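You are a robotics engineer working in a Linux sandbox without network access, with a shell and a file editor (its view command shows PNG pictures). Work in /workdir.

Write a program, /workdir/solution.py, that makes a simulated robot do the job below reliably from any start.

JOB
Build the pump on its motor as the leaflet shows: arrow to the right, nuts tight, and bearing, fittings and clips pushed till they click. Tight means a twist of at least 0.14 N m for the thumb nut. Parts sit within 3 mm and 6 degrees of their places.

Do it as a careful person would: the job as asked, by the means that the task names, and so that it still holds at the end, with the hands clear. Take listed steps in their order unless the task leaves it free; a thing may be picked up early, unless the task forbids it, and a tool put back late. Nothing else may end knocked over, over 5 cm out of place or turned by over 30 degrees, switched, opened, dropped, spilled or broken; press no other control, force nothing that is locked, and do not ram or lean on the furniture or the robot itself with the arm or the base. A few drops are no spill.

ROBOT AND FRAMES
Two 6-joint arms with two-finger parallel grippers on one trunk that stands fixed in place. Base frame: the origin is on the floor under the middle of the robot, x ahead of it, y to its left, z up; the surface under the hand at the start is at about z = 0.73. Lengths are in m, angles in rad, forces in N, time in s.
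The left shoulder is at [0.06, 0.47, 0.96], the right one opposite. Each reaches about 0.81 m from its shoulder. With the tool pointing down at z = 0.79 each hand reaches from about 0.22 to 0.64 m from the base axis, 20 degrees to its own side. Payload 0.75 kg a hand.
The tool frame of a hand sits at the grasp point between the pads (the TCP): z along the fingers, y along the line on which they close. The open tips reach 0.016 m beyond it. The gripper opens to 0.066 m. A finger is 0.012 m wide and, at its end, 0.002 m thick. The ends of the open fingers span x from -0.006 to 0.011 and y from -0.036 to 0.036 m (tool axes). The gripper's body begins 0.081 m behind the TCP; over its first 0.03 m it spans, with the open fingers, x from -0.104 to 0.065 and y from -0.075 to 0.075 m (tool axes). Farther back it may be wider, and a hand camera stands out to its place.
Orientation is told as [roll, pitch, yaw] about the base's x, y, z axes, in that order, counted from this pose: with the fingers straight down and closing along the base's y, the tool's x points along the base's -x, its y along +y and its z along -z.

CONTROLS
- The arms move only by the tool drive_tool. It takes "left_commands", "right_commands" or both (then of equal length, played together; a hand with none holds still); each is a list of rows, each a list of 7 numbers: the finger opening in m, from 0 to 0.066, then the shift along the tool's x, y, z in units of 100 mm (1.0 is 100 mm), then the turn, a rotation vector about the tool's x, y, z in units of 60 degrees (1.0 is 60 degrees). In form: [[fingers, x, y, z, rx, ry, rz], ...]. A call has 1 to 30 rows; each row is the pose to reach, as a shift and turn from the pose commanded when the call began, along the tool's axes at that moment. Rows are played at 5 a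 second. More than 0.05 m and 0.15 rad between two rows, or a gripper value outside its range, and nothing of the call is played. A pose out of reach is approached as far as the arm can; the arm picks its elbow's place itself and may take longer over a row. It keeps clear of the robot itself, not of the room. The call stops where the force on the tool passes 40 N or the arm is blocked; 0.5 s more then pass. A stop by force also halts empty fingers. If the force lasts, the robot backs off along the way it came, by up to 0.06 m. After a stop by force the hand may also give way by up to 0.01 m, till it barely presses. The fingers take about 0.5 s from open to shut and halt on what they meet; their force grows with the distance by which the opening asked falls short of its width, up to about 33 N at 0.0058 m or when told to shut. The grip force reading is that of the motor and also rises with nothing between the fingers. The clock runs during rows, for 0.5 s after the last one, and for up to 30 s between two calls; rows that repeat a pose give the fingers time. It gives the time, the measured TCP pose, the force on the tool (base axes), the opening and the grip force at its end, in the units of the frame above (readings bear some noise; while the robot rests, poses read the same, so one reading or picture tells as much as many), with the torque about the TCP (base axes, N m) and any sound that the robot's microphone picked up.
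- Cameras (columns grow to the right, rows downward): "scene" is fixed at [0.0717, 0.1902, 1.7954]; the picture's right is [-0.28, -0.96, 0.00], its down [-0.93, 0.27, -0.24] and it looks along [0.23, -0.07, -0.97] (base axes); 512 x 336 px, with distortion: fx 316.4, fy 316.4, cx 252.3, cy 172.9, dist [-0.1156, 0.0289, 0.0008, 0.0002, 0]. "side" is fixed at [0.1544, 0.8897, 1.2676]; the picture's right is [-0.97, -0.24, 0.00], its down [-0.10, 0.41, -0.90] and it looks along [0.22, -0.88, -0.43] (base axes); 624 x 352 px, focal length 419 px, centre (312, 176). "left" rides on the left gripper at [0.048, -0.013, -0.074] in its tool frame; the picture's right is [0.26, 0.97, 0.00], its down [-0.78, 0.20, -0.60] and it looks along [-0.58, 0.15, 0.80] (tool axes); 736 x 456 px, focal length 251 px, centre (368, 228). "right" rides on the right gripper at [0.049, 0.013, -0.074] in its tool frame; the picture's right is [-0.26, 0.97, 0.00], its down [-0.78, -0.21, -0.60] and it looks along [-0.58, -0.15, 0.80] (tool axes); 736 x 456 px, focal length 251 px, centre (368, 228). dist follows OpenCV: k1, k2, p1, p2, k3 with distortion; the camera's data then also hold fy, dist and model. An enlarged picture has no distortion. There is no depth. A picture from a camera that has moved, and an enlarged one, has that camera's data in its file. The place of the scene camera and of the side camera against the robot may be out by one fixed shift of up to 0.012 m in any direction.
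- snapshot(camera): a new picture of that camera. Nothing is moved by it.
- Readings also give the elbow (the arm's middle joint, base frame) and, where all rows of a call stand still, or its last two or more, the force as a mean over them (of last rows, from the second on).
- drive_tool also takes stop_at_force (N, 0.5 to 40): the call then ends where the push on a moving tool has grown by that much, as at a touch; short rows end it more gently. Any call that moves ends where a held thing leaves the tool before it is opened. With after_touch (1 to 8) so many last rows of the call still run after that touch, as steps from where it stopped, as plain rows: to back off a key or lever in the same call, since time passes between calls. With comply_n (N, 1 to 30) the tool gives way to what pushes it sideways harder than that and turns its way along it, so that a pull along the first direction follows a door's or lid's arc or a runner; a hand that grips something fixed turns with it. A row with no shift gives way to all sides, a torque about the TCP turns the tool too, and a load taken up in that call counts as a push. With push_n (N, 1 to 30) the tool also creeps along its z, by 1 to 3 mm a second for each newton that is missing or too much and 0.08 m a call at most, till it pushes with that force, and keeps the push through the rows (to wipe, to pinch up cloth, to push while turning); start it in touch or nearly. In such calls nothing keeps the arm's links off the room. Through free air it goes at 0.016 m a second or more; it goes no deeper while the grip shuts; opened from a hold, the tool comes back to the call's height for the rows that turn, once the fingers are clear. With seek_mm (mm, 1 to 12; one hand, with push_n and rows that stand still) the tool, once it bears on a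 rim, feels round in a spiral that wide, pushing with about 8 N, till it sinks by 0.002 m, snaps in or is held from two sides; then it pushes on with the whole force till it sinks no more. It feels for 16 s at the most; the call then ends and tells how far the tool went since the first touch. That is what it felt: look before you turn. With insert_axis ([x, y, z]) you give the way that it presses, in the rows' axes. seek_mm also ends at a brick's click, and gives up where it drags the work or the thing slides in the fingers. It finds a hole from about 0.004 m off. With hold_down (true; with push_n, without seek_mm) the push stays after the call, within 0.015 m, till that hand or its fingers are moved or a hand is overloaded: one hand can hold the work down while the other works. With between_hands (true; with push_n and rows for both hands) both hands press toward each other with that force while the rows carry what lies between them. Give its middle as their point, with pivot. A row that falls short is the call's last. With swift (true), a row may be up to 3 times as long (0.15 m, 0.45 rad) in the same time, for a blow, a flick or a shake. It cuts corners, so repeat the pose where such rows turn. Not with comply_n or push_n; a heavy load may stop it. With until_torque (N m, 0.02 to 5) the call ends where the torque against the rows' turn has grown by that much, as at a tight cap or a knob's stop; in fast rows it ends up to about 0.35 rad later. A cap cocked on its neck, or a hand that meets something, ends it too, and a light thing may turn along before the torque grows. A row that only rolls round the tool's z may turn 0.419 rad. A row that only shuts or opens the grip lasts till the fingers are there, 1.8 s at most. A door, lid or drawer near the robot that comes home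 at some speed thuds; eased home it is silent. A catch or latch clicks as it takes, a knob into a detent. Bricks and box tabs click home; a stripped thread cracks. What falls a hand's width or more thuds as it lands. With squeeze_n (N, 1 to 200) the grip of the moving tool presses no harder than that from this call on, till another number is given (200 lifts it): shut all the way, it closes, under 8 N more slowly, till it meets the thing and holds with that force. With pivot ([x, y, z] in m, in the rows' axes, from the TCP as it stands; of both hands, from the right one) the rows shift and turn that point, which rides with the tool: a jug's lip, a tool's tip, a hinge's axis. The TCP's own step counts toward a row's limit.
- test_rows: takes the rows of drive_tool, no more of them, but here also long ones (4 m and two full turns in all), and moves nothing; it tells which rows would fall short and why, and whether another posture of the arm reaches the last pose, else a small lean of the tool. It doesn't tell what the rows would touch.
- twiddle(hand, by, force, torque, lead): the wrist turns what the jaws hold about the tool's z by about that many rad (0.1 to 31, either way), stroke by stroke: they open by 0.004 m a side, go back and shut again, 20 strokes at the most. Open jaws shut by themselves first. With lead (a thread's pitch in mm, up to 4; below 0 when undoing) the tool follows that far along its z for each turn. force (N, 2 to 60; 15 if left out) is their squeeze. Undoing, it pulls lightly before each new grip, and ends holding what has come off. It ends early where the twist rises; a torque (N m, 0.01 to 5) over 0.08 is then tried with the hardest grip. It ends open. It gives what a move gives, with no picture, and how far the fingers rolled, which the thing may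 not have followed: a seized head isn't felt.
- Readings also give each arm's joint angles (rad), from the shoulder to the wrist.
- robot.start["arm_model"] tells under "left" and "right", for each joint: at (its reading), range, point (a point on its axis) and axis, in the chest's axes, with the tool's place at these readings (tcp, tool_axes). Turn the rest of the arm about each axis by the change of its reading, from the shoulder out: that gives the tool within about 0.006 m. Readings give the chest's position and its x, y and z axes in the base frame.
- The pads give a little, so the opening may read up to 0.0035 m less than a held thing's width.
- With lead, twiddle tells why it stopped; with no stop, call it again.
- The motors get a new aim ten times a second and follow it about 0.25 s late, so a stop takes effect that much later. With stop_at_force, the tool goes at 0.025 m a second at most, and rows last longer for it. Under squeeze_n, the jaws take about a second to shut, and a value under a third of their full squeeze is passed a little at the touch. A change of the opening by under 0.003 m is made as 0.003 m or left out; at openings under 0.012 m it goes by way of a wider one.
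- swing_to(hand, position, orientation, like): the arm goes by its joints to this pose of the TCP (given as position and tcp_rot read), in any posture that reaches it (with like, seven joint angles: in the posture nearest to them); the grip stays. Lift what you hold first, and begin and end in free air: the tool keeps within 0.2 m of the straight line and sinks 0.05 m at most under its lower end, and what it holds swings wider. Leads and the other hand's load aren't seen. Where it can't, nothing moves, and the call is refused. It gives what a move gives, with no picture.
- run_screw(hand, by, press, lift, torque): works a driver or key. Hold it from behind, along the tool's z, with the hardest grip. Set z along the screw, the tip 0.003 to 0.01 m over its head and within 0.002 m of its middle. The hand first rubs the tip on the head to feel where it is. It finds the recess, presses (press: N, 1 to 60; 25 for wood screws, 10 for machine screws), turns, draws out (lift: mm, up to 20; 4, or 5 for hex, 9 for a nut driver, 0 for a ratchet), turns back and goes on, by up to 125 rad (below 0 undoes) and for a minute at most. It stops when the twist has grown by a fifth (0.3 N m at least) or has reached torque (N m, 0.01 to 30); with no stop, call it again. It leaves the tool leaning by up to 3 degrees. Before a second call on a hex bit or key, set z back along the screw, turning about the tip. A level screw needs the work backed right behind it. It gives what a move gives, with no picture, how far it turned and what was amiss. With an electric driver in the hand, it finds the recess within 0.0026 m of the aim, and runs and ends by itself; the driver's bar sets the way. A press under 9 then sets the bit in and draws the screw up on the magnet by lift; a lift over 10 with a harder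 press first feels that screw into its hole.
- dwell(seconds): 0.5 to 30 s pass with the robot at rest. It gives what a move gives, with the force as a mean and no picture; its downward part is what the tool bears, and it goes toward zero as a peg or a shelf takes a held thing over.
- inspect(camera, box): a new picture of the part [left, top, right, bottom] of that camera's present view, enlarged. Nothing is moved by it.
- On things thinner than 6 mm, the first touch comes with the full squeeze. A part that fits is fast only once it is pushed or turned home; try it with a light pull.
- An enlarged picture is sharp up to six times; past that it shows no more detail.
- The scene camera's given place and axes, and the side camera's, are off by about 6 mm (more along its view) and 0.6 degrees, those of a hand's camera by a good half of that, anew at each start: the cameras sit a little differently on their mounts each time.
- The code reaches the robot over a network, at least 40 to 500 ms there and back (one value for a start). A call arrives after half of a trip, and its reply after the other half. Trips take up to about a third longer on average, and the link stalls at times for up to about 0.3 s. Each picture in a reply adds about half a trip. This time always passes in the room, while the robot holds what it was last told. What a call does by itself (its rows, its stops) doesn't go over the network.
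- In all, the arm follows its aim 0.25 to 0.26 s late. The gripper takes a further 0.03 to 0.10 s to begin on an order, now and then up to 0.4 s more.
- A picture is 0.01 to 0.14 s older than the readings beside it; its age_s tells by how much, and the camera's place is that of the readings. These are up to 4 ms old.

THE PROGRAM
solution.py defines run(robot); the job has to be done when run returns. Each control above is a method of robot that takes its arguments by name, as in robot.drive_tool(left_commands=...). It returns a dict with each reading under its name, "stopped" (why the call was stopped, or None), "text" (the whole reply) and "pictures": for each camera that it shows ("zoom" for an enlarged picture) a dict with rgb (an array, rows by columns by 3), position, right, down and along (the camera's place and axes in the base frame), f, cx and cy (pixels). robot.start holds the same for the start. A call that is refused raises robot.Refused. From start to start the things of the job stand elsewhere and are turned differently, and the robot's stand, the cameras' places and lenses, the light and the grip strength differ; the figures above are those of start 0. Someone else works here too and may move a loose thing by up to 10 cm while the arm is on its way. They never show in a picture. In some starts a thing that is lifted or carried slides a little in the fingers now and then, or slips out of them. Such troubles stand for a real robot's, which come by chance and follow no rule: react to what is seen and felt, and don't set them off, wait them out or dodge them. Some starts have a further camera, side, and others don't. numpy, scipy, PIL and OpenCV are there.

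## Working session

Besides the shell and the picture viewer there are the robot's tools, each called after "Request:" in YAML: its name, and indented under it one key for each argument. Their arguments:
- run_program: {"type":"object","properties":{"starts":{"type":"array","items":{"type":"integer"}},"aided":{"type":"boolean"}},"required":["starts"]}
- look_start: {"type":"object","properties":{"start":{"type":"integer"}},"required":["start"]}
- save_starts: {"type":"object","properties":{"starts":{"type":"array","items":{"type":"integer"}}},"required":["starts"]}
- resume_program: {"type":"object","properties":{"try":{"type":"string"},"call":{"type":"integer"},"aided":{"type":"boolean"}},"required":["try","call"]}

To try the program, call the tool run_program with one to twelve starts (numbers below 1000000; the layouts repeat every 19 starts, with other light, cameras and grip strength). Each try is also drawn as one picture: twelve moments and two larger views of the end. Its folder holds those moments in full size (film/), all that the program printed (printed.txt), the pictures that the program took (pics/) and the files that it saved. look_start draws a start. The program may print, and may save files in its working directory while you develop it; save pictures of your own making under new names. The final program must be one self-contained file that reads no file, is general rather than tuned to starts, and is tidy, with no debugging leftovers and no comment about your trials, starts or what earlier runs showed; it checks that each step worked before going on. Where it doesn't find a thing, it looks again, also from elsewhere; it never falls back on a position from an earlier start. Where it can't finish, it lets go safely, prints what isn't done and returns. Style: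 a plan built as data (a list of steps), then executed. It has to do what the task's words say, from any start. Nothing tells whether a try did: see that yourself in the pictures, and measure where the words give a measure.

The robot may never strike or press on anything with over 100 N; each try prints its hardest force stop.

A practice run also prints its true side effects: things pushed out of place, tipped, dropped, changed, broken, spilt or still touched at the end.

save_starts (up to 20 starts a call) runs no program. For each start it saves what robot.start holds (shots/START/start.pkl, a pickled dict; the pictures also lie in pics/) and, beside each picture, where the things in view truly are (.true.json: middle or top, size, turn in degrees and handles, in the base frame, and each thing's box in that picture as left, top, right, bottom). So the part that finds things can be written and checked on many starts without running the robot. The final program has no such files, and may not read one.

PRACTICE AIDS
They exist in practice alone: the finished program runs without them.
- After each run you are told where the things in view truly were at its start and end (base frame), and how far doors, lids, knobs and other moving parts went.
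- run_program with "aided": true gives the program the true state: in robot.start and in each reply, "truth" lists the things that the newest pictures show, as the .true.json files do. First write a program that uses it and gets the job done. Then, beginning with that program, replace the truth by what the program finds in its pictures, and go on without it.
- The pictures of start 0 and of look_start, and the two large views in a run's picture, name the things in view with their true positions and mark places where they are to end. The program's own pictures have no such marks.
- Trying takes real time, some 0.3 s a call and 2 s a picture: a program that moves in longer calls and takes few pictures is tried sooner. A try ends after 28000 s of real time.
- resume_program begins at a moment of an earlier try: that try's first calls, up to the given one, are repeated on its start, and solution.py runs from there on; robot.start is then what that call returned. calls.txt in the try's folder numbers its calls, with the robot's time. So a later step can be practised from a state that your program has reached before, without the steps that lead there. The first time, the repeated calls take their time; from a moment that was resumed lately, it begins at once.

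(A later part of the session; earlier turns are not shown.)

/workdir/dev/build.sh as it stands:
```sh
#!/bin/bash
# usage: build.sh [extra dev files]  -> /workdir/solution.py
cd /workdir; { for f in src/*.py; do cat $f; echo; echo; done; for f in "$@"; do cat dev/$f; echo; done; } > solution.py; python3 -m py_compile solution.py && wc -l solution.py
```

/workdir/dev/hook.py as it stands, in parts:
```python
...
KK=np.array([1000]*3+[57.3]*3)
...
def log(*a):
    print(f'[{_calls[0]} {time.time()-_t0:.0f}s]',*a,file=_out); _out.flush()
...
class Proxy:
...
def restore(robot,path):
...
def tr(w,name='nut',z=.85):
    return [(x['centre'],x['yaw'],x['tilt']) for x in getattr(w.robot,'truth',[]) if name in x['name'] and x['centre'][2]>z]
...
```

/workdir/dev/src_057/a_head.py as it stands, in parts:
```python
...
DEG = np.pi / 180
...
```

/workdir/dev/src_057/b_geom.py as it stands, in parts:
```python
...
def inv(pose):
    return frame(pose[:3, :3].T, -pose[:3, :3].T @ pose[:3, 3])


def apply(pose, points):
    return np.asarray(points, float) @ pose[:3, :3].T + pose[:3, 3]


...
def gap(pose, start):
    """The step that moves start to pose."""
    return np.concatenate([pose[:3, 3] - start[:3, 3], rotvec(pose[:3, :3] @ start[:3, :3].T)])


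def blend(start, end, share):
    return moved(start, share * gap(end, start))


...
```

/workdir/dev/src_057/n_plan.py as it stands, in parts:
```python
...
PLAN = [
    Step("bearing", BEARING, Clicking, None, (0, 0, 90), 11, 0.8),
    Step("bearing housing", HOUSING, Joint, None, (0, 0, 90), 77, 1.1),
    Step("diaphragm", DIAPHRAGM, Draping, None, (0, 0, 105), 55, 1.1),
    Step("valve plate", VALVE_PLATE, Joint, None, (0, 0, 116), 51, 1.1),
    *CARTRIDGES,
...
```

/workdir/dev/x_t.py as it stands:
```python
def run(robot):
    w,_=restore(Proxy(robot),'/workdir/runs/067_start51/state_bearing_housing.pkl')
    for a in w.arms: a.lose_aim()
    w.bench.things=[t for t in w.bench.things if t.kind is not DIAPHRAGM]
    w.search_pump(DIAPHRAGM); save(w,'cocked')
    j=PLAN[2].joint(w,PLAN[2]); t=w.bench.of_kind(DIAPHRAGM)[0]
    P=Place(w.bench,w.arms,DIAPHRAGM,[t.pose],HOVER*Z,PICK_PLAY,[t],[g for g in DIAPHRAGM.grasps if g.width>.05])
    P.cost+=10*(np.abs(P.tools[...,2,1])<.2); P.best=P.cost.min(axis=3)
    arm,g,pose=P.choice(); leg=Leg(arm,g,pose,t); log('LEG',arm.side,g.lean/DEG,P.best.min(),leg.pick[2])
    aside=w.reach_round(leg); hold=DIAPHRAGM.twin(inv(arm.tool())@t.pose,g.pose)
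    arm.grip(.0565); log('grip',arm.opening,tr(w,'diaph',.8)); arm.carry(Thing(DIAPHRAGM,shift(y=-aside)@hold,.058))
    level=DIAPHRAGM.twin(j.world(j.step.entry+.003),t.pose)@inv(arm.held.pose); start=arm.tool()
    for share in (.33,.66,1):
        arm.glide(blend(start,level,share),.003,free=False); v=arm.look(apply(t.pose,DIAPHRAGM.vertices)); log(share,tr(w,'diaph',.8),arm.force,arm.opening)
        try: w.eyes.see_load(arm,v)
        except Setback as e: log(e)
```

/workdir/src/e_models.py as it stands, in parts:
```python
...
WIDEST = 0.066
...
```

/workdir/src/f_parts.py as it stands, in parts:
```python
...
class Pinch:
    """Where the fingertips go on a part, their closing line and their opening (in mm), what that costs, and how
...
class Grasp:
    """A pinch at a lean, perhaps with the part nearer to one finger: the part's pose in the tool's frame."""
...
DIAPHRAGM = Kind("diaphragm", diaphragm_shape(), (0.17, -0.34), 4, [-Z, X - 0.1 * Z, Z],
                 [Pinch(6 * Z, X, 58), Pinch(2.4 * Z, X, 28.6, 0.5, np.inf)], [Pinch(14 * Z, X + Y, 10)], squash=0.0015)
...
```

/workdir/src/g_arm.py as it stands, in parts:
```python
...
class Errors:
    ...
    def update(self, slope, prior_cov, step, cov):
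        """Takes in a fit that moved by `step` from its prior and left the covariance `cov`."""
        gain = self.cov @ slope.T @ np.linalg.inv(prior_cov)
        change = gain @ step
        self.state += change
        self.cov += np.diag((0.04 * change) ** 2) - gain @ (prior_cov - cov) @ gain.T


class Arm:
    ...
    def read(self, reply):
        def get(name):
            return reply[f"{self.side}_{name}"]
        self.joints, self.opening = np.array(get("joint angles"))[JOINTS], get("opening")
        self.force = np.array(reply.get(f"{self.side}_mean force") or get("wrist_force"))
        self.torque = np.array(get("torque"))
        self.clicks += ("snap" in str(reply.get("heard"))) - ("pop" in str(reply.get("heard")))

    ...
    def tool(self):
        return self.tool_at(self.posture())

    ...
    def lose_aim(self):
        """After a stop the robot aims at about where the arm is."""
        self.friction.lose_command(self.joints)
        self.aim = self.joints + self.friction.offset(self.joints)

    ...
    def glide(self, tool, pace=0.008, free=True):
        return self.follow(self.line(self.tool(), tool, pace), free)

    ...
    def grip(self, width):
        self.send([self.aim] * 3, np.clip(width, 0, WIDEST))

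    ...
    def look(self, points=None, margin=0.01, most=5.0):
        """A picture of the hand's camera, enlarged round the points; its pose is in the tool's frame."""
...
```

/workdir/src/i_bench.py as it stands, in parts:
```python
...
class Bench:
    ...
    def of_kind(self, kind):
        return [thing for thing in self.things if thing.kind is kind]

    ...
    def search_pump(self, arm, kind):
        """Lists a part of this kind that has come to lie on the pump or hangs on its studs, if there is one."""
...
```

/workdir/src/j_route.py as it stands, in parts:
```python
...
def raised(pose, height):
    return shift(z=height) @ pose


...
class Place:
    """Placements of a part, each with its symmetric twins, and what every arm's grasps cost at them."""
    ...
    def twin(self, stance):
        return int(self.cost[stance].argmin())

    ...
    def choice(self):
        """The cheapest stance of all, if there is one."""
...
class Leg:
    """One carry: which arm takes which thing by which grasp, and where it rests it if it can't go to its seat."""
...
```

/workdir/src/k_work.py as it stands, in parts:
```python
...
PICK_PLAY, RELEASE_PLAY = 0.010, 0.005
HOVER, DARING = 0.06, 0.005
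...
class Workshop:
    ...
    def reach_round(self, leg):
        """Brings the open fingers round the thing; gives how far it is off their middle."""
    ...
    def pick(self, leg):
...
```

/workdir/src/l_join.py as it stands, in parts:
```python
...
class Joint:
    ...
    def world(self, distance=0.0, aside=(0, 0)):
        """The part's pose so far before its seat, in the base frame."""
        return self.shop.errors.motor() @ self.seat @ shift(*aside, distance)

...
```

```bash
cd /workdir; cat src/h_sight.py; cat src/a_head.py; cat dev/hook.py; cat dev/x_a.py; cat dev/x_full.py; cat dev/final.py
```

```text
# ---------------------------------------------------------------- seeing

PARKED = {"left": (0.28, 0.47, 1.06), "right": (0.28, -0.47, 1.06)}
GOOD_FIT = 0.38


def leaning(yaw, lean):
    """The tool's axes when its camera's side, lowered by `lean`, faces away from the direction `yaw`."""
    return rot(yaw * Z) @ rot(-lean * Y) @ FINGERS_DOWN


def tilts(angle):
    return [np.zeros(3), *(s * angle * axis for axis in (X, Y, Z) for s in (-1, 1))]


class Eyes:
    """Fits the models to the hand cameras' pictures and keeps the arms' errors up to date."""

    def __init__(self, errors):
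        self.errors, self.built = errors, {}
        self.rebuild()

    def rebuild(self):
        """Makes the pump's model anew from the motor and the parts that are on it."""
        self.tower = Shape().add(MOTOR_BODY)
        for part in self.built.values():
            self.tower.add(part.kind.shape, part.pose, edges=part.sure)
        self.pump = Shape().add(self.tower).add(MOTOR_PLATE)
        self.pump_cloud = np.vstack([MOTOR_CLOUD, *(apply(p.pose, p.kind.cloud) for p in self.built.values())])

    def blockers(self, arm, with_held=True):
        shape = fingers(arm.opening)
        if arm.held and with_held:
            shape.add(arm.held.kind.shape, arm.held.pose)
        return Shape().add(shape, arm.tool(), edges=False)

    def find_fingers(self, arm):
        """Sets the camera's place against the fingers from a picture of them."""
        for width in (0.044, 0.036, 0.052):
            arm.grip(width)
            arm.grip(width)
            view = arm.look(apply(arm.tool(), [TIP - 0.012 * Z + s * width / 2 * Y for s in (-1, 1)]), 0.012)
            cov = spread((0.003, 0.003, 0.006), 0.4 * DEG, view.pose, -view.pose[:3, 3])
            guesses = [moved(np.eye(4), depth * view.pose[:3, 2]) for depth in (0, -0.005, 0.005, -0.01, 0.01)]
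            fit = locate(fingers(arm.opening), [view], guesses, cov, 0.008, tries=6, prior=np.eye(4))
            note("fingers", fit)
            if fit.support > 0.45:
                arm.camera = inv(fit.pose) @ arm.camera
                return
        raise Setback(f"the {arm.side} camera doesn't show its fingers")

    def sight(self, arm, view, shape, prior, own_cov=None, guesses=None, reach=None, blockers=None):
        """The fit of a model near its prior pose. Without a covariance of its own it stands on the motor."""
        tool = arm.tool()
        view = view.placed(tool @ view.pose)
        slope = self.errors.slope(arm, prior[:3, 3], own_cov is None)
        cov = slope @ self.errors.cov @ slope.T + spread(0.0003, 0.1 * DEG) + (0 if own_cov is None else own_cov)
        blockers = blockers or self.blockers(arm)
        reach = reach or 3 * np.sqrt(np.trace(cov[:3, :3]) / 3) + 0.001
        fit = locate(shape, [view], guesses or [prior], cov, reach, blockers, prior=prior)
        fit.good = fit.support > GOOD_FIT and fit.surprise < 6
        if fit.good:
            self.errors.update(slope, cov, gap(fit.pose, prior), fit.cov)
            fit.seen = arm.tool() @ inv(tool) @ fit.pose
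        note("sight", fit)
        return fit

    def see_pump(self, arm, view=None, rough=False, blockers=None, guide=None):
        """Fits the pump, or only the part of it that is named as the guide."""
        motor, shape = self.errors.motor(), self.pump
        if guide:
            shape = Shape().add(shape, edges=False).add(self.built[guide].kind.shape, self.built[guide].pose)
        view = view or arm.look(apply(motor, shape.vertices()), 0.04 if rough else 0.008)
        guesses = [moved(motor, (0, 0, 0, *tilt)) for tilt in tilts(4 * DEG)] if rough else None
        return self.sight(arm, view, shape, motor, None, guesses, 0.05 if rough else None, blockers)

    def pump_top(self, arm, kind, pose):
        """A picture of a part, whose pose is in the motor's frame, and of the pump beside it."""
        level = min(apply(pose, kind.vertices)[:, 2].min(), STUD_TOP - 0.012)
        plate = [(*np.multiply(c, MM), level + z) for c in corners(29) for z in (-0.012, 0.005)]
        return arm.look(apply(self.errors.motor(), np.vstack([plate, apply(pose, kind.vertices)])), 0.003)

    def list_part(self, name, part):
        """Puts a part into the pump's model, or with None takes it out."""
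        self.built = {key: p for key, p in {**self.built, name: part}.items() if p}
        self.rebuild()

    def distrust(self, name):
        """Keeps a part that is about to move from misleading the pump's fit."""
        self.built[name].sure = False
        self.rebuild()

    def see_built(self, arm, name, guide=None):
        """Where a listed part lies in the motor's frame, if it is seen near its place."""
        part = self.built[name]
        kind, view = part.kind, self.pump_top(arm, part.kind, part.pose)
        self.list_part(name, None)
        self.see_pump(arm, view, False, self.blockers(arm).add(kind.shape, self.errors.motor() @ part.pose), guide)
        motor = self.errors.motor()
        prior, spun = motor @ part.pose, (-15, 0, 15, 30) if kind is FITTING else (0,)
        cov = spread((0.001, 0.001, 0.003), DEG * np.array([2, 2, max(2, *spun)]), prior)
        fit = self.sight(arm, view, kind.shape, prior, cov, [prior @ turn(angle * DEG * Z) for angle in spun],
                         blockers=self.blockers(arm).add(self.pump, motor))
        self.list_part(name, part)
        if not fit.good or fit.support < 0.48:
            return None
        seen = kind.twin(inv(self.errors.motor()) @ fit.seen, part.pose)
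        return shift(z=seen[2, 3] - part.pose[2, 3]) @ self.see_play(arm, fit, part) if kind.is_plate else seen

    def see_play(self, arm, fit, plate):
        """Where a fitted plate lies within its play on the studs."""
        motor = plate.kind.twin(fit.pose, self.errors.motor() @ plate.pose) @ inv(plate.pose)
        cov = spread((0.0005, 0.0005, 1e-5), (1e-5, 1e-5, 0.7 * DEG), motor)
        blockers = self.blockers(arm).add(plate.kind.shape, fit.pose)
        return inv(Fit(MOTOR_STUDS, [fit.traces[0].view], motor, motor, cov, blockers).pose) @ motor @ plate.pose

    def see_load(self, arm, view=None):
        """Finds how the held part sits in the fingers: it may have slid along its axis or swung between the pads.
        Tells whether it could be made out."""
        held = arm.held
        if arm.has_lost():
            raise Setback(f"the {held.kind.name} isn't in the fingers")
        view = view or arm.look(apply(arm.tool() @ held.pose, held.kind.vertices), 0.006)
        blockers = fingers(arm.opening).add(self.pump, inv(arm.tool()) @ self.errors.motor(), edges=False)
        fresh = held.anchor is None
        prior = held.pose if fresh else held.anchor
        for looseness, swings in ((1, [0]), (3, [0, -12, 12, -25, 25, -40, 40])):
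            guesses = [shift(*TIP) @ turn(swing * DEG * Y) @ shift(*-TIP) @ held.pose for swing in swings]
            across = 0.0008 if fresh else 0.00025
            cov = looseness ** 2 * (spread((across, across, 0.001), 0, prior)
                                    + spread(0, DEG * np.array([0.8, 3.0, 0.8]), lever=prior[:3, 3] - TIP))
            fit = locate(held.kind.gripped, [view], guesses, cov, 0.003 * looseness, blockers, prior=prior)
            note("load", fit)
            if fit.support > GOOD_FIT:
                if held.kind.squash and not touches_both(apply(fit.pose, held.kind.cloud), arm.opening):
                    arm.slipped = True
                    raise Setback(f"the {held.kind.name} has slid off a finger")
                held.pose, held.unseen = fit.pose, 0
                if fresh or fit.surprise * looseness > 3:
                    held.anchor = fit.pose
                return True
        held.unseen += 1
        return False

    def spot_motor(self, arm):
        """Searches a wide picture for the motor; tells where it seems to stand, or None."""
        view = arm.look()
        view = view.placed(arm.tool() @ view.pose)
        guesses = [shift(x, y, MOTOR_FOOT) for x in (0.35, 0.43, 0.51, 0.59) for y in np.arange(-0.32, 0.33, 0.08)]
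        guesses = [g for g in guesses if view.holds(view.project(g[:3, 3] + 0.05 * Z)[0], 30)]
        cov = spread((0.06, 0.06, 0.02), 4 * DEG)
        fit = locate(MOTOR, [view], guesses, cov, 0.05, self.blockers(arm), tries=8, cell=2, reaches=(8, 5, 3))
        note("spot", fit)
        return fit.pose if fit.support > GOOD_FIT else None
"""Builds the quad pump on its motor.

The arms' readings are too rough for the fits of the job, so every grasp and every joint is
steered by sight: edge models of the parts are fitted to the hand cameras' pictures.
"""
import contextlib
import itertools

import cv2
import numpy as np
from scipy.spatial import ConvexHull, cKDTree
from scipy.spatial.transform import Rotation

MM = 0.001
DEG = np.pi / 180
X, Y, Z = np.eye(3)
HANDS = ("left", "right")
TABLE = 0.73
MOTOR_FOOT = TABLE + 0.002


class Setback(Exception):
    """Something didn't go as meant; the step may be tried again."""

    weight = 1


class Impasse(Setback):
    """A setback that trying again will hardly mend."""

    weight = 3


TROUBLES = (Setback, ValueError, ArithmeticError, LookupError, RuntimeError, cv2.error)
import os,pickle,time,sys,json
sys.path.insert(0,'/workdir/dev')
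np.set_printoptions(precision=2,suppress=True,linewidth=200)
KK=np.array([1000]*3+[57.3]*3)
_out=open('out.txt','w'); _t0=time.time(); _calls=[0]
def log(*a):
    print(f'[{_calls[0]} {time.time()-_t0:.0f}s]',*a,file=_out); _out.flush()
def draw(view,items,gamma=0.7,blockers=None):
    im=(255*(view.rgb[:,:,::-1]/255.)**gamma).astype(np.uint8).copy()
    for shape,pose in items:
        t=Trace(shape,pose,view,blockers).search(3)
        if not len(t.points): continue
        m,w=t.misses(pose,1.5)
        for p,ww in zip(t.pixels,w): cv2.circle(im,(int(p[0]*16),int(p[1]*16)),18,(0,255,0) if ww>0.3 else (255,0,255),-1,cv2.LINE_AA,4)
    return im
_n=[0]
def drawfit(fit,name):
    os.makedirs('fits',exist_ok=True); t=fit.traces[0]; im=(255*(t.view.rgb[:,:,::-1]/255.)**.7).astype(np.uint8).copy()
    if len(t.points):
        w=t.misses(fit.pose,1.5)[1]
        for p,ww in zip(t.view.project(apply(fit.pose,t.points))[0],w): cv2.circle(im,(int(p[0]*16),int(p[1]*16)),18,(0,255,0) if ww>0.3 else (255,0,255),-1,cv2.LINE_AA,4)
    _n[0]+=1; f=f'fits/{_n[0]:04d}_{name}.jpg'; cv2.putText(im,f'{_n[0]} {name} s={fit.support:.2f} z={fit.surprise:.1f}',(4,448),0,.6,(0,255,255),2); cv2.imwrite(f,im,[1,88]); return _n[0]
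class Proxy:
    def __init__(s,r): s._r=r; s.start=s.first=r.start; s.Refused=r.Refused; s.last=r.start
    def __getattr__(s,n):
        f=getattr(s._r,n)
        def g(**k):
            _calls[0]+=1; r=f(**k)
            if 'truth' in r: s.truth=r['truth']
            extra=[x for x in r if 'sound' in x or 'hear' in x]
            for l in r.get("text","").split("\n"):
                if "out of reach" in l: log("   ROBOT SHORT",l)
            if r.get('stopped') or extra: log('   ROBOT',n,r.get('stopped'),[(x,r[x]) for x in extra])
            s.last=r; return r
        return g
def pack(v): return (cv2.imencode('.jpg',v.rgb,[1,97,cv2.IMWRITE_JPEG_SAMPLING_FACTOR,cv2.IMWRITE_JPEG_SAMPLING_FACTOR_444])[1],v.f,v.centre,v.pose)
def keep_scan(g,marked):
    os.makedirs('fits',exist_ok=True); _n[0]+=1
    px,d=g.view.project(GRID); im=(255*(sample(g.view.rgb,px)[:,:,::-1]/255.)**.7).astype(np.uint8); im[~g.view.holds(px)|(d<.05)]=0
    im=np.ascontiguousarray(im); cv2.drawContours(im,cv2.findContours(marked,cv2.RETR_LIST,cv2.CHAIN_APPROX_NONE)[0],-1,(0,255,0),1)
    cv2.imwrite(f'fits/{_n[0]:04d}_scan.jpg',im[::-1,::-1],[1,88]); log('scan',_n[0],g.wood)
def note(name,fit): log(name,drawfit(fit,name),f's={fit.support:.2f} z={fit.surprise:.1f} n={fit.count}',fit.pose[:3,3]*1000)
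def start_no(): return int(os.getcwd().split('start')[-1].split('_')[0])
def true_things():
    import glob; out={}
    for f in glob.glob(f'/workdir/shots/{start_no()%19}/pics/*.true.json'):
        for t in json.load(open(f))['things']: out[(t['name'],tuple(t['centre']))]=t
    return list(out.values())
def check_things(things):
    left=list(things)
    for t in true_things():
        c=np.array(t['centre']); near=[x for x in left if norm((x.middle()-c)[:2])<.02 and x.kind is not HOLDER]
        if not near: log('MISSING',t['name'],c); continue
        x=min(near,key=lambda x:norm(x.middle()-c)); left.remove(x)
        tilt=angle_between(x.pose[:3,2],Z)/DEG
        log('ok ' if x.kind.name.split()[-1] in t['name'] and abs(tilt-t['tilt'])<20 else 'WRONG',t['name'],x.kind.name,(x.middle()-c)*1000,t['tilt'],round(tilt))
    for x in left: log('EXTRA',x.kind.name,x.middle()*1000)
KN={k.name:k for k in KINDS}
def save(w,tag,extra=None):
    T=lambda t:t and (t.kind.name,t.pose,t.width)
    d=dict(start=w.robot.first,calls=_calls[0],nearest=w.bench.nearest,E=w.errors.__dict__,things=[T(t) for t in w.bench.things],built={k:T(t) for k,t in w.eyes.built.items()},
           leaflet=w.bench.furniture.hulls[1:],arms=[dict(fr={k:v for k,v in a.friction.__dict__.items() if k!='linkage'},aim=a.aim,jaws=a.jaws,camera=a.camera,held=T(a.held)) for a in w.arms],extra=extra)
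    pickle.dump(d,open(f'state_{tag}.pkl','wb')); log('SAVED',tag,'call',_calls[0],'clock',w.robot.last.get('clock'))
def restore(robot,path):
    d=pickle.load(open(path,'rb')); now=robot.start; robot.start=robot.first=d['start']; w=Workshop(robot); _calls[0]=d['calls']
    T=lambda t:t and Thing(KN[t[0]],t[1],t[2])
    w.errors.__dict__.update(d['E']); w.bench.things=[T(t) for t in d['things']]; w.bench.nearest=d.get('nearest',.25); w.eyes.built={k:T(t) for k,t in d['built'].items()}; w.eyes.rebuild()
    if d['leaflet']: w.bench.furnish(Shape().solid(d['leaflet'][0]/MM))
    for a,x in zip(w.arms,d['arms']):
        a.friction.__dict__.update(x['fr']); a.aim,a.jaws,a.camera,a.held=x['aim'],x['jaws'],x['camera'],T(x['held'])
        if 'left_opening' in now: a.read(now)
    if 'left_opening' not in now:
        r=robot.dwell(seconds=.5); [a.read(r) for a in w.arms]
    return w,d['extra']
def zoom(w,name,cam='side',point=None,r=.06):
    p=w.robot.first['pictures'].get(cam)
    if p is None: return
    v=View(p); px,d=v.project(apply(w.errors.motor(),.12*Z) if point is None else point); h=max(r*v.f/d,v.size[1]/12); hw=h*v.size[0]/v.size[1]
    px=np.clip(px,(hw,h),v.size-(hw,h)); z=w.robot.inspect(camera=cam,box=[int(x) for x in(px[0]-hw,px[1]-h,px[0]+hw,px[1]+h)])['pictures']['zoom']
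    _n[0]+=1; cv2.imwrite(f'fits/{_n[0]:04d}_{cam}_{name}.jpg',(255*(np.asarray(z['rgb'])[:,:,::-1]/255.)**.7).astype(np.uint8)); log('zoom',_n[0],name)
os.makedirs('fits',exist_ok=True)
VERBOSE=[False]
def trace_move(arm,goal,before,way):
    if VERBOSE[0]:
        J=arm.linkage.jacobian(arm.joints); f=lambda v:' '.join(f'{x:6.1f}' for x in v*1000)
        log('   want',f(goal-before),'| over',f(arm.joints-goal),'| mm',f(J[:3]@(arm.joints-goal)),'| E',f(arm.friction.state[:3]),'| mu',arm.friction.state[18:])
_sb=[0]
def setback(w,e):
    _sb[0]+=1; log('SETBACK',e)
    if not isinstance(e,Setback):
        import traceback; log('CRASH',traceback.format_exc())
    try: zoom(w,'setback'); save(w,f'setback{_sb[0]}')
    except Exception as x: log('nosave',x)
def tr(w,name='nut',z=.85):
    return [(x['centre'],x['yaw'],x['tilt']) for x in getattr(w.robot,'truth',[]) if name in x['name'] and x['centre'][2]>z]
def bends(arm):
    tau=-arm.linkage.jacobian(arm.joints).T@np.append(arm.force,arm.torque); d=arm.aim-arm.joints-arm.friction.offset(arm.joints)
    log('   BEND',(d*1000).round(),'tau',tau.round(2),'F',arm.force.round(1),arm.torque)
def do(w,steps,tries=6):
    for step in steps:
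        log('STEP',step.name); j=step.joint(w,step)
        try: w.persist(j.work,j.recover,tries)
        except Setback as e: log('FAILED',e); return
        zoom(w,'done'); save(w,step.name.replace(' ','_'))
    return True
def begin(robot):
    w=Workshop(Proxy(robot)); w.persist(w.calibrate); w.persist(w.survey); check_things(w.bench.things); save(w,'survey'); return w
def other_views(w,arm,point,tag,looks=((0,.9,.17),(.7,.8,.17),(-.6,.7,.18)),r=.045,own=True):
    o=w.arms[arm is w.arms[0]]; V=[]
    pts=point+np.array([(x,y,z) for x in(-1,1) for y in(-1,1) for z in(-1,1)])*r*.6
    if own: v=arm.look(pts,.003); V.append(pack(v.placed(inv(w.errors.motor())@arm.tool()@v.pose)))
    for yaw,lean,d in looks:
        axes=leaning(heading(point-o.linkage.shoulder)+yaw*o.outward,lean); ray=axes@o.camera[:3,:3]@unit([0,-.42,1])
        try: travel(w.bench,o,within_reach(o,frame(axes,point-ray*d-axes@o.camera[:3,3])))
        except Setback as e: log(e); continue
        v=o.look(pts,.003); V.append(pack(v.placed(inv(w.errors.motor())@o.tool()@v.pose)))
    pickle.dump((V,arm.held and inv(w.errors.motor())@arm.tool()@arm.held.pose),open(f'views_{tag}.pkl','wb')); w.park(o)
def run(robot):
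    w=begin(robot); do(w,PLAN,10); w.persist(w.stand_down,patience=3); zoom(w,'end')
"""Builds the self-contained solution.py from src, without the development calls."""
import ast,glob,re,sys
DEV={'log','note','keep_scan','trace_move','setback','bends'}
text='\n\n'.join(open(f).read().rstrip('\n')+'\n' for f in sorted(glob.glob('/workdir/src/*.py')))
lines=text.split('\n'); drop=set()
for node in ast.walk(ast.parse(text)):
    if isinstance(node,ast.Expr) and isinstance(node.value,ast.Call) and getattr(node.value.func,'id',None) in DEV:
        drop|=set(range(node.lineno-1,node.end_lineno))
out='\n'.join(l for i,l in enumerate(lines) if i not in drop)
ast.parse(out); assert not re.search(r'\bKK\b|\btr\(',out)
open(sys.argv[1] if len(sys.argv)>1 else '/workdir/solution.py','w').write(out); print(len(out.split('\n')),'lines; longest',max(map(len,out.split('\n'))))
```

```bash
cd /workdir; python3 - <<'E'
s=open('dev/x_t.py').read()
s=s.replace("level=DIAPHRAGM.twin(j.world(j.step.entry+.003),t.pose)@inv(arm.held.pose); start=arm.tool()","level=DIAPHRAGM.twin(j.world(j.step.entry+.003),arm.tool()@arm.held.pose)@inv(arm.held.pose); start=arm.tool(); log('GAP',gap(level,start)*KK)")
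open('dev/x_t.py','w').write(s)
E
dev/build.sh hook.py x_a.py x_t.py; cat runs/073_start51/out.txt | tail -30
```

```text
2626 solution.py
[200 2s] sight 1 s=0.43 z=1.1 n=656 [458.81 -49.6  732.08]
[200 3s] perch 2 s=0.85 z=0.8 n=493 [458.96 -50.82 883.89]
[200 3s] SAVED cocked call 200 clock None
[200 3s] LEG left 29.999999999999996 0.20871310576255286 [-0.47 -0.35 -0.81  0.9 ]
[203 6s] scan 3 [ 4.49  0.17 -0.36]
[204 7s] sight 4 s=0.83 z=0.2 n=727 [458.62 -50.58 883.09]
[206 9s] sight 5 s=0.81 z=0.3 n=716 [458.14 -51.19 882.89]
[206 9s]    miss [12.85  9.76 17.78]
[208 10s] sight 6 s=0.78 z=0.6 n=704 [459.72 -50.6  883.84]
[208 10s]    miss [-1.27  0.22 -0.57]
[209 11s] grip 0.0576 [([0.46, -0.05, 0.888], 0.0, 20)]
[212 20s] 0.33 [([0.459, -0.05, 0.89], 0.0, 22)] [ 1.6 -9.4  2.4] 0.065
[212 20s] load 7 s=0.08 z=1.7 n=675 [ 2.94 -0.56 19.97]
[212 20s] load 8 s=0.13 z=3.5 n=611 [ 1.19  3.45 13.41]
[213 23s]    ROBOT drive_tool stopped in row 14 (left hand): the arm was blocked; the commanded pose is now the measured one []
[213 23s]    STOP stopped in row 14 (left hand): the arm was blocked; the commanded pose is now the measured one [0.87 0.72 1.11 0.18 0.69 0.46] [ 0.85  0.73  1.06  0.28  0.74 -0.05]
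[214 24s] 0.66 [([0.459, -0.05, 0.89], 0.0, 22)] [-0.9 -0.2 -0.2] 0.066
[214 24s] load 9 s=0.10 z=1.3 n=677 [ 3.62  0.06 20.97]
[214 24s] load 10 s=0.17 z=2.0 n=721 [ 2.06  0.72 19.14]
[215 27s]    ROBOT drive_tool stopped in row 13 (left hand): the arm was blocked; the commanded pose is now the measured one []
[215 27s]    STOP stopped in row 13 (left hand): the arm was blocked; the commanded pose is now the measured one [0.84 0.73 1.09 0.28 0.73 0.36] [ 0.82  0.75  1.01  0.36  0.83 -0.14]
[216 27s] 1 [([0.46, -0.05, 0.89], 0.0, 22)] [-1.1 -0.5 -0.3] 0.066
[216 27s] load 11 s=0.10 z=1.6 n=672 [ 3.25  0.57 20.33]
[216 28s] load 12 s=0.16 z=2.5 n=716 [ 1.81  1.   20.18]
```

Request:
resume_program:
  try: "066_start51"
  call: 333
  aided: true

```text
start 51: the program crashed; ended at 543 s after 15 calls; force stops 0; side effects: quad diaphragm is still touched; picture: runs/074_start51/film.png
truly, at the start (base frame, m): bearing housing middle [0.632, 0.327, 0.741], turned -45.0 degrees; pump diaphragm middle [0.279, 0.244, 0.735], turned -49.0 degrees; valve plate middle [0.273, 0.027, 0.736], turned -64.0 degrees; valve cartridge middle [0.275, 0.129, 0.739], turned 122.0 degrees; valve cartridge middle [0.512, 0.075, 0.739], turned -25.0 degrees; valve cartridge middle [0.29, 0.336, 0.739], turned 147.0 degrees; valve cartridge middle [0.516, -0.14, 0.739], turned 62.0 degrees; pump cover middle [0.503, -0.305, 0.745], turned 110.0 degrees; drive bearing middle [0.329, -0.082, 0.737], turned -29.0 degrees; thumb nut middle [0.241, -0.104, 0.737], turned 72.0 degrees; thumb nut middle [0.243, -0.166, 0.737], turned -151.0 degrees; thumb nut middle [0.361, -0.139, 0.737], turned -168.0 degrees; thumb nut middle [0.387, -0.224, 0.737], turned -130.0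 degrees; port fitting middle [0.469, 0.383, 0.742], turned 104.0 degrees; port clip middle [0.514, -0.189, 0.737], turned 169.0 degrees; port fitting middle [0.31, -0.329, 0.742], turned 125.0 degrees
truly, at the end (base frame, m): bearing housing middle [0.461, -0.05, 0.833], turned 180.0 degrees; pump diaphragm middle [0.46, -0.05, 0.888], turned 0.0 degrees; valve plate middle [0.273, 0.027, 0.736], turned -64.0 degrees; valve cartridge middle [0.275, 0.129, 0.739], turned 122.0 degrees; valve cartridge middle [0.512, 0.075, 0.739], turned -25.0 degrees; valve cartridge middle [0.29, 0.336, 0.739], turned 147.0 degrees; valve cartridge middle [0.516, -0.14, 0.739], turned 62.0 degrees; pump cover middle [0.503, -0.305, 0.745], turned 110.0 degrees; drive bearing middle [0.46, -0.05, 0.829], turned -59.0 degrees; thumb nut middle [0.241, -0.104, 0.737], turned 72.0 degrees; thumb nut middle [0.243, -0.166, 0.737], turned -151.0 degrees; thumb nut middle [0.361, -0.139, 0.737], turned -168.0 degrees; thumb nut middle [0.387, -0.224, 0.737], turned -130.0 degrees; port fitting middle [0.469, 0.383, 0.742], turned 104.0 degrees; port clip middle [0.514, -0.189, 0.737], turned 169.0 degrees; port fitting middle [0.31, -0.329, 0.742], turned 125.0 degrees
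Traceback (most recent call last):
  File "solution.py", line 2623, in run
    arm.glide(blend(start,level,share),.003,free=False); v=arm.look(apply(t.pose,DIAPHRAGM.vertices)); log(share,tr(w,'diaph',.8),arm.force,arm.opening)
    ~~~~~~~~~^^^^^^^^^^^^^^^^^^^^^^^^^^^^^^^^^^^^^^^^^^
  File "solution.py", line 1079, in glide
    return self.follow(self.line(self.tool(), tool, pace), free)
                       ~~~~~~~~~^^^^^^^^^^^^^^^^^^^^^^^^^
  File "solution.py", line 1075, in line
    raise Setback("out of reach")
<run_path>.Setback: out of reach
```

```bash
cd /workdir; cat runs/074_start51/out.txt | tail -30; ls runs/074_start51/fits; sed -n 1,128p src/e_models.py
```

```text
[200 3s] sight 1 s=0.42 z=1.3 n=663 [459.08 -49.71 732.03]
[200 3s] perch 2 s=0.85 z=0.6 n=478 [459.24 -50.89 883.43]
[200 3s] SAVED cocked call 200 clock None
[200 3s] LEG left 29.999999999999996 0.21078807712321035 [-0.47 -0.35 -0.81  0.9 ]
[203 7s] scan 3 [ 4.48  0.17 -0.35]
[204 8s] sight 4 s=0.83 z=0.1 n=714 [458.93 -50.95 883.56]
[206 10s] sight 5 s=0.82 z=0.2 n=712 [459.31 -51.08 884.46]
[206 10s]    miss [11.7   8.7  20.36]
[208 12s] sight 6 s=0.79 z=0.2 n=698 [459.06 -50.99 883.33]
[208 12s]    miss [1.32 1.57 0.09]
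[209 13s] grip 0.0576 [([0.46, -0.05, 0.888], 0.0, 20)]
[209 13s] GAP [ 0.69 -5.82 14.01 20.15 -0.32 -0.24]
[210 15s]    ROBOT drive_tool stopped in row 9 (left hand): the held thing left the tool; the commanded pose is now the measured one []
[210 15s]    STOP stopped in row 9 (left hand): the held thing left the tool; the commanded pose is now the measured one [ 1.    0.82  0.89 -0.34  0.98  1.24] [ 1.    0.8   0.89 -0.34  0.97  1.24]
[211 16s] 0.33 [([0.46, -0.05, 0.891], 0.0, 17)] [ 0.2 -0.6 -0.9] 0.0564
[211 16s] the diaphragm isn't in the fingers
[213 20s] 0.66 [([0.46, -0.05, 0.888], 0.0, 20)] [ 2.4 -4.5  1.1] 0.0562
[213 20s] the diaphragm isn't in the fingers
0001_sight.jpg
0002_perch.jpg
0003_scan.jpg
0004_sight.jpg
0005_sight.jpg
0006_sight.jpg
# ---------------------------------------------------------------- the gripper, the motor and the parts

TIP = np.array([2.4, 0.0, 16.0]) * MM
WIDEST = 0.066
STUDS, STUD_TOP = corners(22), 0.1667
BORES = circle(16, 4)


def box(x0, x1, y0, y1):
    return [(x0, y0), (x1, y0), (x1, y1), (x0, y1)]


def finger(side):
    """One shut finger in the tool's frame: a wedge with a window, on its carriage."""
    def spot(x, z, outer=False):
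        return x, side * (min(2.1 + 0.43 * (16 - z), 25) if outer else 0.14 + 0.1 * (16 - z)), z
    tip, root = [(-2.7, 16), (7.4, 16)], [(-18.1, -28), (15.8, -28)]
    shape = Shape().line(spot(*tip[0]), spot(*tip[1])).line(spot(*tip[1], True), spot(*root[1], True))
    for a, b in [*zip(tip, root), ((1.1, -1.9), (-8.0, -28)), ((1.1, -1.9), (6.3, -28))]:
        shape.line(spot(*a), spot(*b))
    heel = [(-18.1, -28), (16, -29), (26, -36), (30, -45), (27, -53), (-24, -46), (-22, -55)]
    for outline in (tip + root, heel, box(-19, 20, -76, -50)):
        shape.solid([spot(*corner, outer) for corner in outline for outer in (False, True)])
    return shape


FINGERS = {side: finger(side) for side in (-1, 1)}
PALM = (Shape().block(box(-21, 22, -75, 75), -106, -74).block(box(-35, 35, -38, 38), -235, -100)
        .block(box(-106, -30, -28, 28), -140, -92).block(box(22, 67, -27, 27), -112, -62))


def fingers(opening):
    return Shape().add(FINGERS[-1], shift(y=-opening / 2)).add(FINGERS[1], shift(y=opening / 2))


def touches_both(points, opening):
    """Whether each finger has one of the points, which are in the tool's frame, at its pad."""
    return all(FINGERS[side].clearance(points - side * opening / 2 * Y) < 0.003 for side in FINGERS)


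def studs_shape():
    shape = Shape()
    for stud in STUDS:
        shape.drum(2.5, 90, 2.5, 164, stud, rims=(False, False)).ball(2.5, (*stud, 163.9))
    return shape


def motor_shape():
    shape = Shape().drum(38, 8, 38, 32).drum(29.5, 32, 29.5, 85, rims=(True, False)).slab(29, 5, 85, 90)
    shape.drum(4, 90, 4, 100.2, rims=(False, True)).ring(3.2, 101)
    for screw in box(-45, 45, -52, 52):
        shape.ring(4.5, 9, screw)
    return shape.add(MOTOR_STUDS)


def plate_shape(low, high, under=(), over=(), centres=BORES):
    """A plate with its stud holes, and rings of the given radii on its two faces."""
    shape = Shape().slab(29, 5.1, low, high)
    for z, radii in ((low, under), (high, over)):
        for radius, centre in (*itertools.product([3.1], STUDS), *itertools.product(radii, centres)):
            shape.ring(radius, z, centre)
    return shape


def bearing_shape():
    shape = Shape().drum(14.5, 0, 14.5, 13.5).drum(14.5, 13.5, 13.8, 14, rims=(False, False))
    for radius in (13.2, 10.2, 8.95, 4.2):
        shape.ring(radius, 14)
    return shape


def diaphragm_shape():
    shape = plate_shape(7, 11, [], [6.56, 8.63])
    for peg in circle(9.9, 4):
        shape.drum(4.4, 0.5, 4.4, 7, peg)
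    return shape


def cartridge_shape():
    shape = Shape().drum(4.5, 0, 6, 1.5, rims=(True, False)).drum(6, 1.5, 6, 16.4)
    return shape.drum(6, 16.4, 5.4, 17, rims=(False, False)).drum(4.7, 17, 3.9, 18)


def cover_shape():
    arrow = [(19.2, 0), (3.9, 9.3), (3.9, 3.15), (-17.1, 3.15), (-17.1, -3.15), (3.9, -3.15), (3.9, -9.3)]
    shape = plate_shape(0, 30, [7.45]).loop(arrow, 30.6)
    port = Shape().drum(9, 29, 9, 37, rims=(True, False)).drum(11.5, 37, 11.5, 40).ring(6.6, 40)
    for side in (-1, 1):
        shape.add(port, frame(rot(side * 90 * DEG * Y), (0, 0, 15 * MM)))
    return shape


def nut_shape():
    shape = Shape().drum(6, 0, 6, 4.2).ring(10, 4.2).ring(10, 13.6).ring(9.6, 14).flank(10.25, 5, 10.25, 13)
    shape.solid([(*p, z) for r, z in ((10, 4.2), (10, 13.6), (9.6, 14)) for p in circle(r, 24)])
    return shape.ring(2.85, 14).ring(2.85, 0)


def fitting_shape():
    shape = Shape().drum(4.7, 0, 6.2, 1.5).drum(6.2, 1.5, 6.2, 10, rims=(False, True))
    shape.ring(6.3, 3.9).ring(6.3, 5.8).drum(11.1, 10, 11.1, 13).drum(9, 13, 9, 18)
    shape.prism(circle(13.86, 6, phase=30 * DEG), 18, 30).drum(6.1, 30, 6.1, 37)
    return shape.drum(6.9, 37, 6, 44).drum(6.9, 44, 6, 51).drum(6.4, 51, 4.9, 54)


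def clip_shape():
    flat = Shape().prism(box(-14, 14, 21.6, 34), -6.5, 6.5)
    for low, high in ((3.6, 6.5), (-6.5, -3.6)):
        flat.prism(box(-14, 14, 18, 21.6), low, high)
        for s in (-1, 1):
            flat.prism([(14 * s, 0), (14 * s, 18), (9.6 * s, 18), (9.6 * s, 2.8), (11.6 * s, 0)], low, high)
    return Shape().add(flat, turn(90 * DEG * X))


def holder_shape():
    shape = Shape().prism(corners(52), 0, 6)
    for nest in corners(26):
        shape.drum(9, 6, 9, 10, nest).ring(6.6, 10, nest)
    return shape


MOTOR_STUDS = studs_shape()
MOTOR_BODY, MOTOR_PLATE = motor_shape(), Shape().prism(box(-55, 55, -62, 62), 0, 8)
MOTOR = Shape().add(MOTOR_BODY).add(MOTOR_PLATE)
MOTOR_CLOUD = MOTOR.cloud(0.003)
LEAFLET_HALF, LEAFLET_SLOPE = 0.212, np.array([0.5, 0.0, 0.866])
LEAFLET = Shape().solid([(x, y, z) for x, z in ((0, 0), (152, 263), (170, 0)) for y in (-212, 212)])
BASE_PLATE = Shape().block(box(-300, 178, -602, 602), 778, 838)
```

```bash
cd /workdir; cat > dev/x_t.py <<'E'
def run(robot):
    w,_=restore(Proxy(robot),'/workdir/runs/067_start51/state_bearing_housing.pkl')
    for a in w.arms: a.lose_aim()
    j=PLAN[2].joint(w,PLAN[2])
    for name,off,deep,along,squeeze in (('low line',19,6,False,.0015),('low line deep',19,10,False,.003),('slope deep',0,10,True,.0015)):
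        w.bench.things=[t for t in w.bench.things if t.kind is not DIAPHRAGM]
        w.search_pump(DIAPHRAGM); t=w.bench.of_kind(DIAPHRAGM)[0]
        rise=t.pose[2,:2]; k=np.abs(rise).argmax(); up=np.eye(3)[k]*np.sign(rise[k]); line=up if along else np.cross(Z,up)
        pinch=Pinch(-off*up+(7-deep)*Z,line,58)
        class K(Kind):
            def __init__(s): s.__dict__.update(DIAPHRAGM.__dict__); s.folds=1
        P=Place(w.bench,w.arms,K(),[t.pose],HOVER*Z,PICK_PLAY,[t],[Grasp(pinch,l*DEG,way) for l in np.arange(-60,61,7.5) for way in(1,-1)])
        c=P.choice()
        if c is None: log(name,'no way'); continue
        arm,g,pose=c; leg=Leg(arm,g,pose,t); log('LEG',name,arm.side,g.lean/DEG,P.best.min(),leg.pick[2])
        try:
            aside=w.reach_round(leg)
            arm.grip(.058-squeeze); log('grip',arm.opening,tr(w,'diaph',.8))
            start=arm.tool(); level=raised(start,.018) if not along else DIAPHRAGM.twin(j.world(j.step.entry-.002),t.pose)@inv(inv(start)@t.pose)
            for share in (.33,.66,1):
                arm.glide(blend(start,level,share),.003,free=False); v=arm.look(apply(t.pose,DIAPHRAGM.vertices)); log(share,tr(w,'diaph',.8),arm.force,arm.opening,gap(arm.tool(),start)*KK)
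            arm.grip(WIDEST); arm.glide(raised(arm.tool(),.04)); arm.look(); log('after',tr(w,'diaph',.8))
        except Setback as e: log(e); continue
        if tr(w,'diaph',.8)[0][2]<12: break
E
dev/build.sh hook.py x_a.py x_t.py
```

```text
2634 solution.py
```

Request:
resume_program:
  try: "066_start51"
  call: 333
  aided: true

```text
start 51: the program ran to its end; ended at 610 s after 56 calls; force stops 0; side effects: quad diaphragm is still touched; picture: runs/075_start51/film.png
truly, at the start (base frame, m): bearing housing middle [0.632, 0.327, 0.741], turned -45.0 degrees; pump diaphragm middle [0.279, 0.244, 0.735], turned -49.0 degrees; valve plate middle [0.273, 0.027, 0.736], turned -64.0 degrees; valve cartridge middle [0.275, 0.129, 0.739], turned 122.0 degrees; valve cartridge middle [0.512, 0.075, 0.739], turned -25.0 degrees; valve cartridge middle [0.29, 0.336, 0.739], turned 147.0 degrees; valve cartridge middle [0.516, -0.14, 0.739], turned 62.0 degrees; pump cover middle [0.503, -0.305, 0.745], turned 110.0 degrees; drive bearing middle [0.329, -0.082, 0.737], turned -29.0 degrees; thumb nut middle [0.241, -0.104, 0.737], turned 72.0 degrees; thumb nut middle [0.243, -0.166, 0.737], turned -151.0 degrees; thumb nut middle [0.361, -0.139, 0.737], turned -168.0 degrees; thumb nut middle [0.387, -0.224, 0.737], turned -130.0 degrees; port fitting middle [0.469, 0.383, 0.742], turned 104.0 degrees; port clip middle [0.514, -0.189, 0.737], turned 169.0 degrees; port fitting middle [0.31, -0.329, 0.742], turned 125.0 degrees
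truly, at the end (base frame, m): bearing housing middle [0.461, -0.05, 0.833], turned 180.0 degrees; pump diaphragm middle [0.46, -0.051, 0.888], turned 0.0 degrees; valve plate middle [0.273, 0.027, 0.736], turned -64.0 degrees; valve cartridge middle [0.275, 0.129, 0.739], turned 122.0 degrees; valve cartridge middle [0.512, 0.075, 0.739], turned -25.0 degrees; valve cartridge middle [0.29, 0.336, 0.739], turned 147.0 degrees; valve cartridge middle [0.516, -0.14, 0.739], turned 62.0 degrees; pump cover middle [0.503, -0.305, 0.745], turned 110.0 degrees; drive bearing middle [0.46, -0.05, 0.829], turned -59.0 degrees; thumb nut middle [0.241, -0.104, 0.737], turned 72.0 degrees; thumb nut middle [0.243, -0.166, 0.737], turned -151.0 degrees; thumb nut middle [0.361, -0.139, 0.737], turned -168.0 degrees; thumb nut middle [0.387, -0.224, 0.737], turned -130.0 degrees; port fitting middle [0.469, 0.383, 0.742], turned 104.0 degrees; port clip middle [0.514, -0.189, 0.737], turned 169.0 degrees; port fitting middle [0.31, -0.329, 0.742], turned 125.0 degrees
```

```bash
cd /workdir; cat runs/075_start51/out.txt | grep -v sight | tail -50
```

```text
[200 3s] perch 2 s=0.85 z=0.8 n=493 [458.96 -50.82 883.89]
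[200 3s] LEG low line right 45.0 0.2935125264788191 [-0.42 -0.   -0.91  0.89]
[204 9s] scan 3 [ 4.76  0.21 -0.36]
[207 12s]    miss [ 8.57  1.82 19.66]
[209 14s]    miss [-0.66 -0.38  0.98]
[210 15s] grip 0.0564 [([0.46, -0.05, 0.888], 0.0, 20)]
[212 18s] 0.33 [([0.46, -0.05, 0.889], 0.0, 18)] [ 0.7  0.5 -0.4] 0.0564 [-0.22  0.24  3.14  0.02  0.12  0.04]
[214 20s] 0.66 [([0.46, -0.05, 0.896], 0.0, 18)] [ 0.   0.  -0.3] 0.0564 [-0.36 -0.36 11.21 -0.2   0.21  0.05]
[216 23s] 1 [([0.461, -0.048, 0.903], 0.0, 18)] [1.3 1.3 2. ] 0.0564 [ 0.9   0.33 19.37  0.03 -0.11 -0.14]
[219 25s] after [([0.46, -0.049, 0.888], 0.0, 20)]
[221 28s] perch 8 s=0.89 z=0.6 n=506 [457.57 -48.42 883.47]
[221 28s] LEG low line deep right 45.0 0.4059861450901052 [-0.42 -0.   -0.91  0.89]
[224 31s] scan 9 [ 4.53  0.22 -0.4 ]
[227 33s]    miss [10.74 -2.43 22.2 ]
[229 35s]    miss [-0.15  0.95  3.19]
[231 37s]    miss [-0.17 -1.1  -0.58]
[232 38s]    ROBOT drive_tool stopped in row 3 (right hand): the held thing left the tool; the commanded pose is now the measured one []
[232 38s]    STOP stopped in row 3 (right hand): the held thing left the tool; the commanded pose is now the measured one [ 0.91  0.72  1.11 -0.39  1.07  1.05] [ 0.92  0.7   1.1  -0.39  1.06  1.06]
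[232 38s] grip 0.055 [([0.46, -0.05, 0.888], 0.0, 20)]
[234 40s] 0.33 [([0.46, -0.05, 0.888], 0.0, 20)] [1.1 1.1 0.3] 0.0571 [-0.48 -0.33  0.05 -0.16  0.17  0.1 ]
[236 42s] 0.66 [([0.46, -0.051, 0.889], 0.0, 20)] [ 5.8  4.1 -9.8] 0.0571 [-1.1  -0.76  0.08 -0.36  0.62  0.1 ]
[238 45s] 1 [([0.46, -0.051, 0.889], 0.0, 21)] [  6.8   7.  -15.5] 0.0571 [-1.4  -0.83  1.48 -0.32  1.08  0.14]
[241 49s] after [([0.46, -0.051, 0.888], 0.0, 20)]
[243 52s] perch 15 s=0.90 z=0.8 n=554 [457.57 -50.13 883.86]
[243 52s] LEG slope deep right 29.999999999999996 0.3510076561901958 [-0.48  0.34 -0.81  0.9 ]
[246 55s] scan 16 [ 4.63  0.21 -0.36]
[246 55s] patch [543.07 -73.43 738.  ] 593 [ 0.49 -0.17] ['cartridge']
[247 56s]      [('cartridge', 0.15)]
[247 56s] cartridge 17 s=0.16 z=0.9 n=130 [548.57 -56.91 735.95]
[247 56s] patch [558.44 -84.55 738.  ] 202 [ 0.49 -0.15] ['cartridge', 'cartridge', 'cartridge']
[248 57s]      [('cartridge', 0.13), ('cartridge', 0.14), ('cartridge', 0.13)]
[248 57s] cartridge 18 s=0.15 z=1.0 n=118 [555.91 -83.56 735.8 ]
[248 57s] patch [528.84 -63.14 738.  ] 263 [ 0.49 -0.19] ['cartridge', 'cartridge', 'cartridge']
[249 58s]      [('cartridge', 0.2), ('cartridge', 0.15), ('cartridge', 0.17)]
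[249 58s] cartridge 19 s=0.21 z=0.7 n=117 [519.38 -68.   729.82]
[252 61s]    miss [10.96 -8.58 18.31]
[254 64s]    miss [ 9.02 -4.25 13.25]
[254 64s] the fingers don't get round the diaphragm
```

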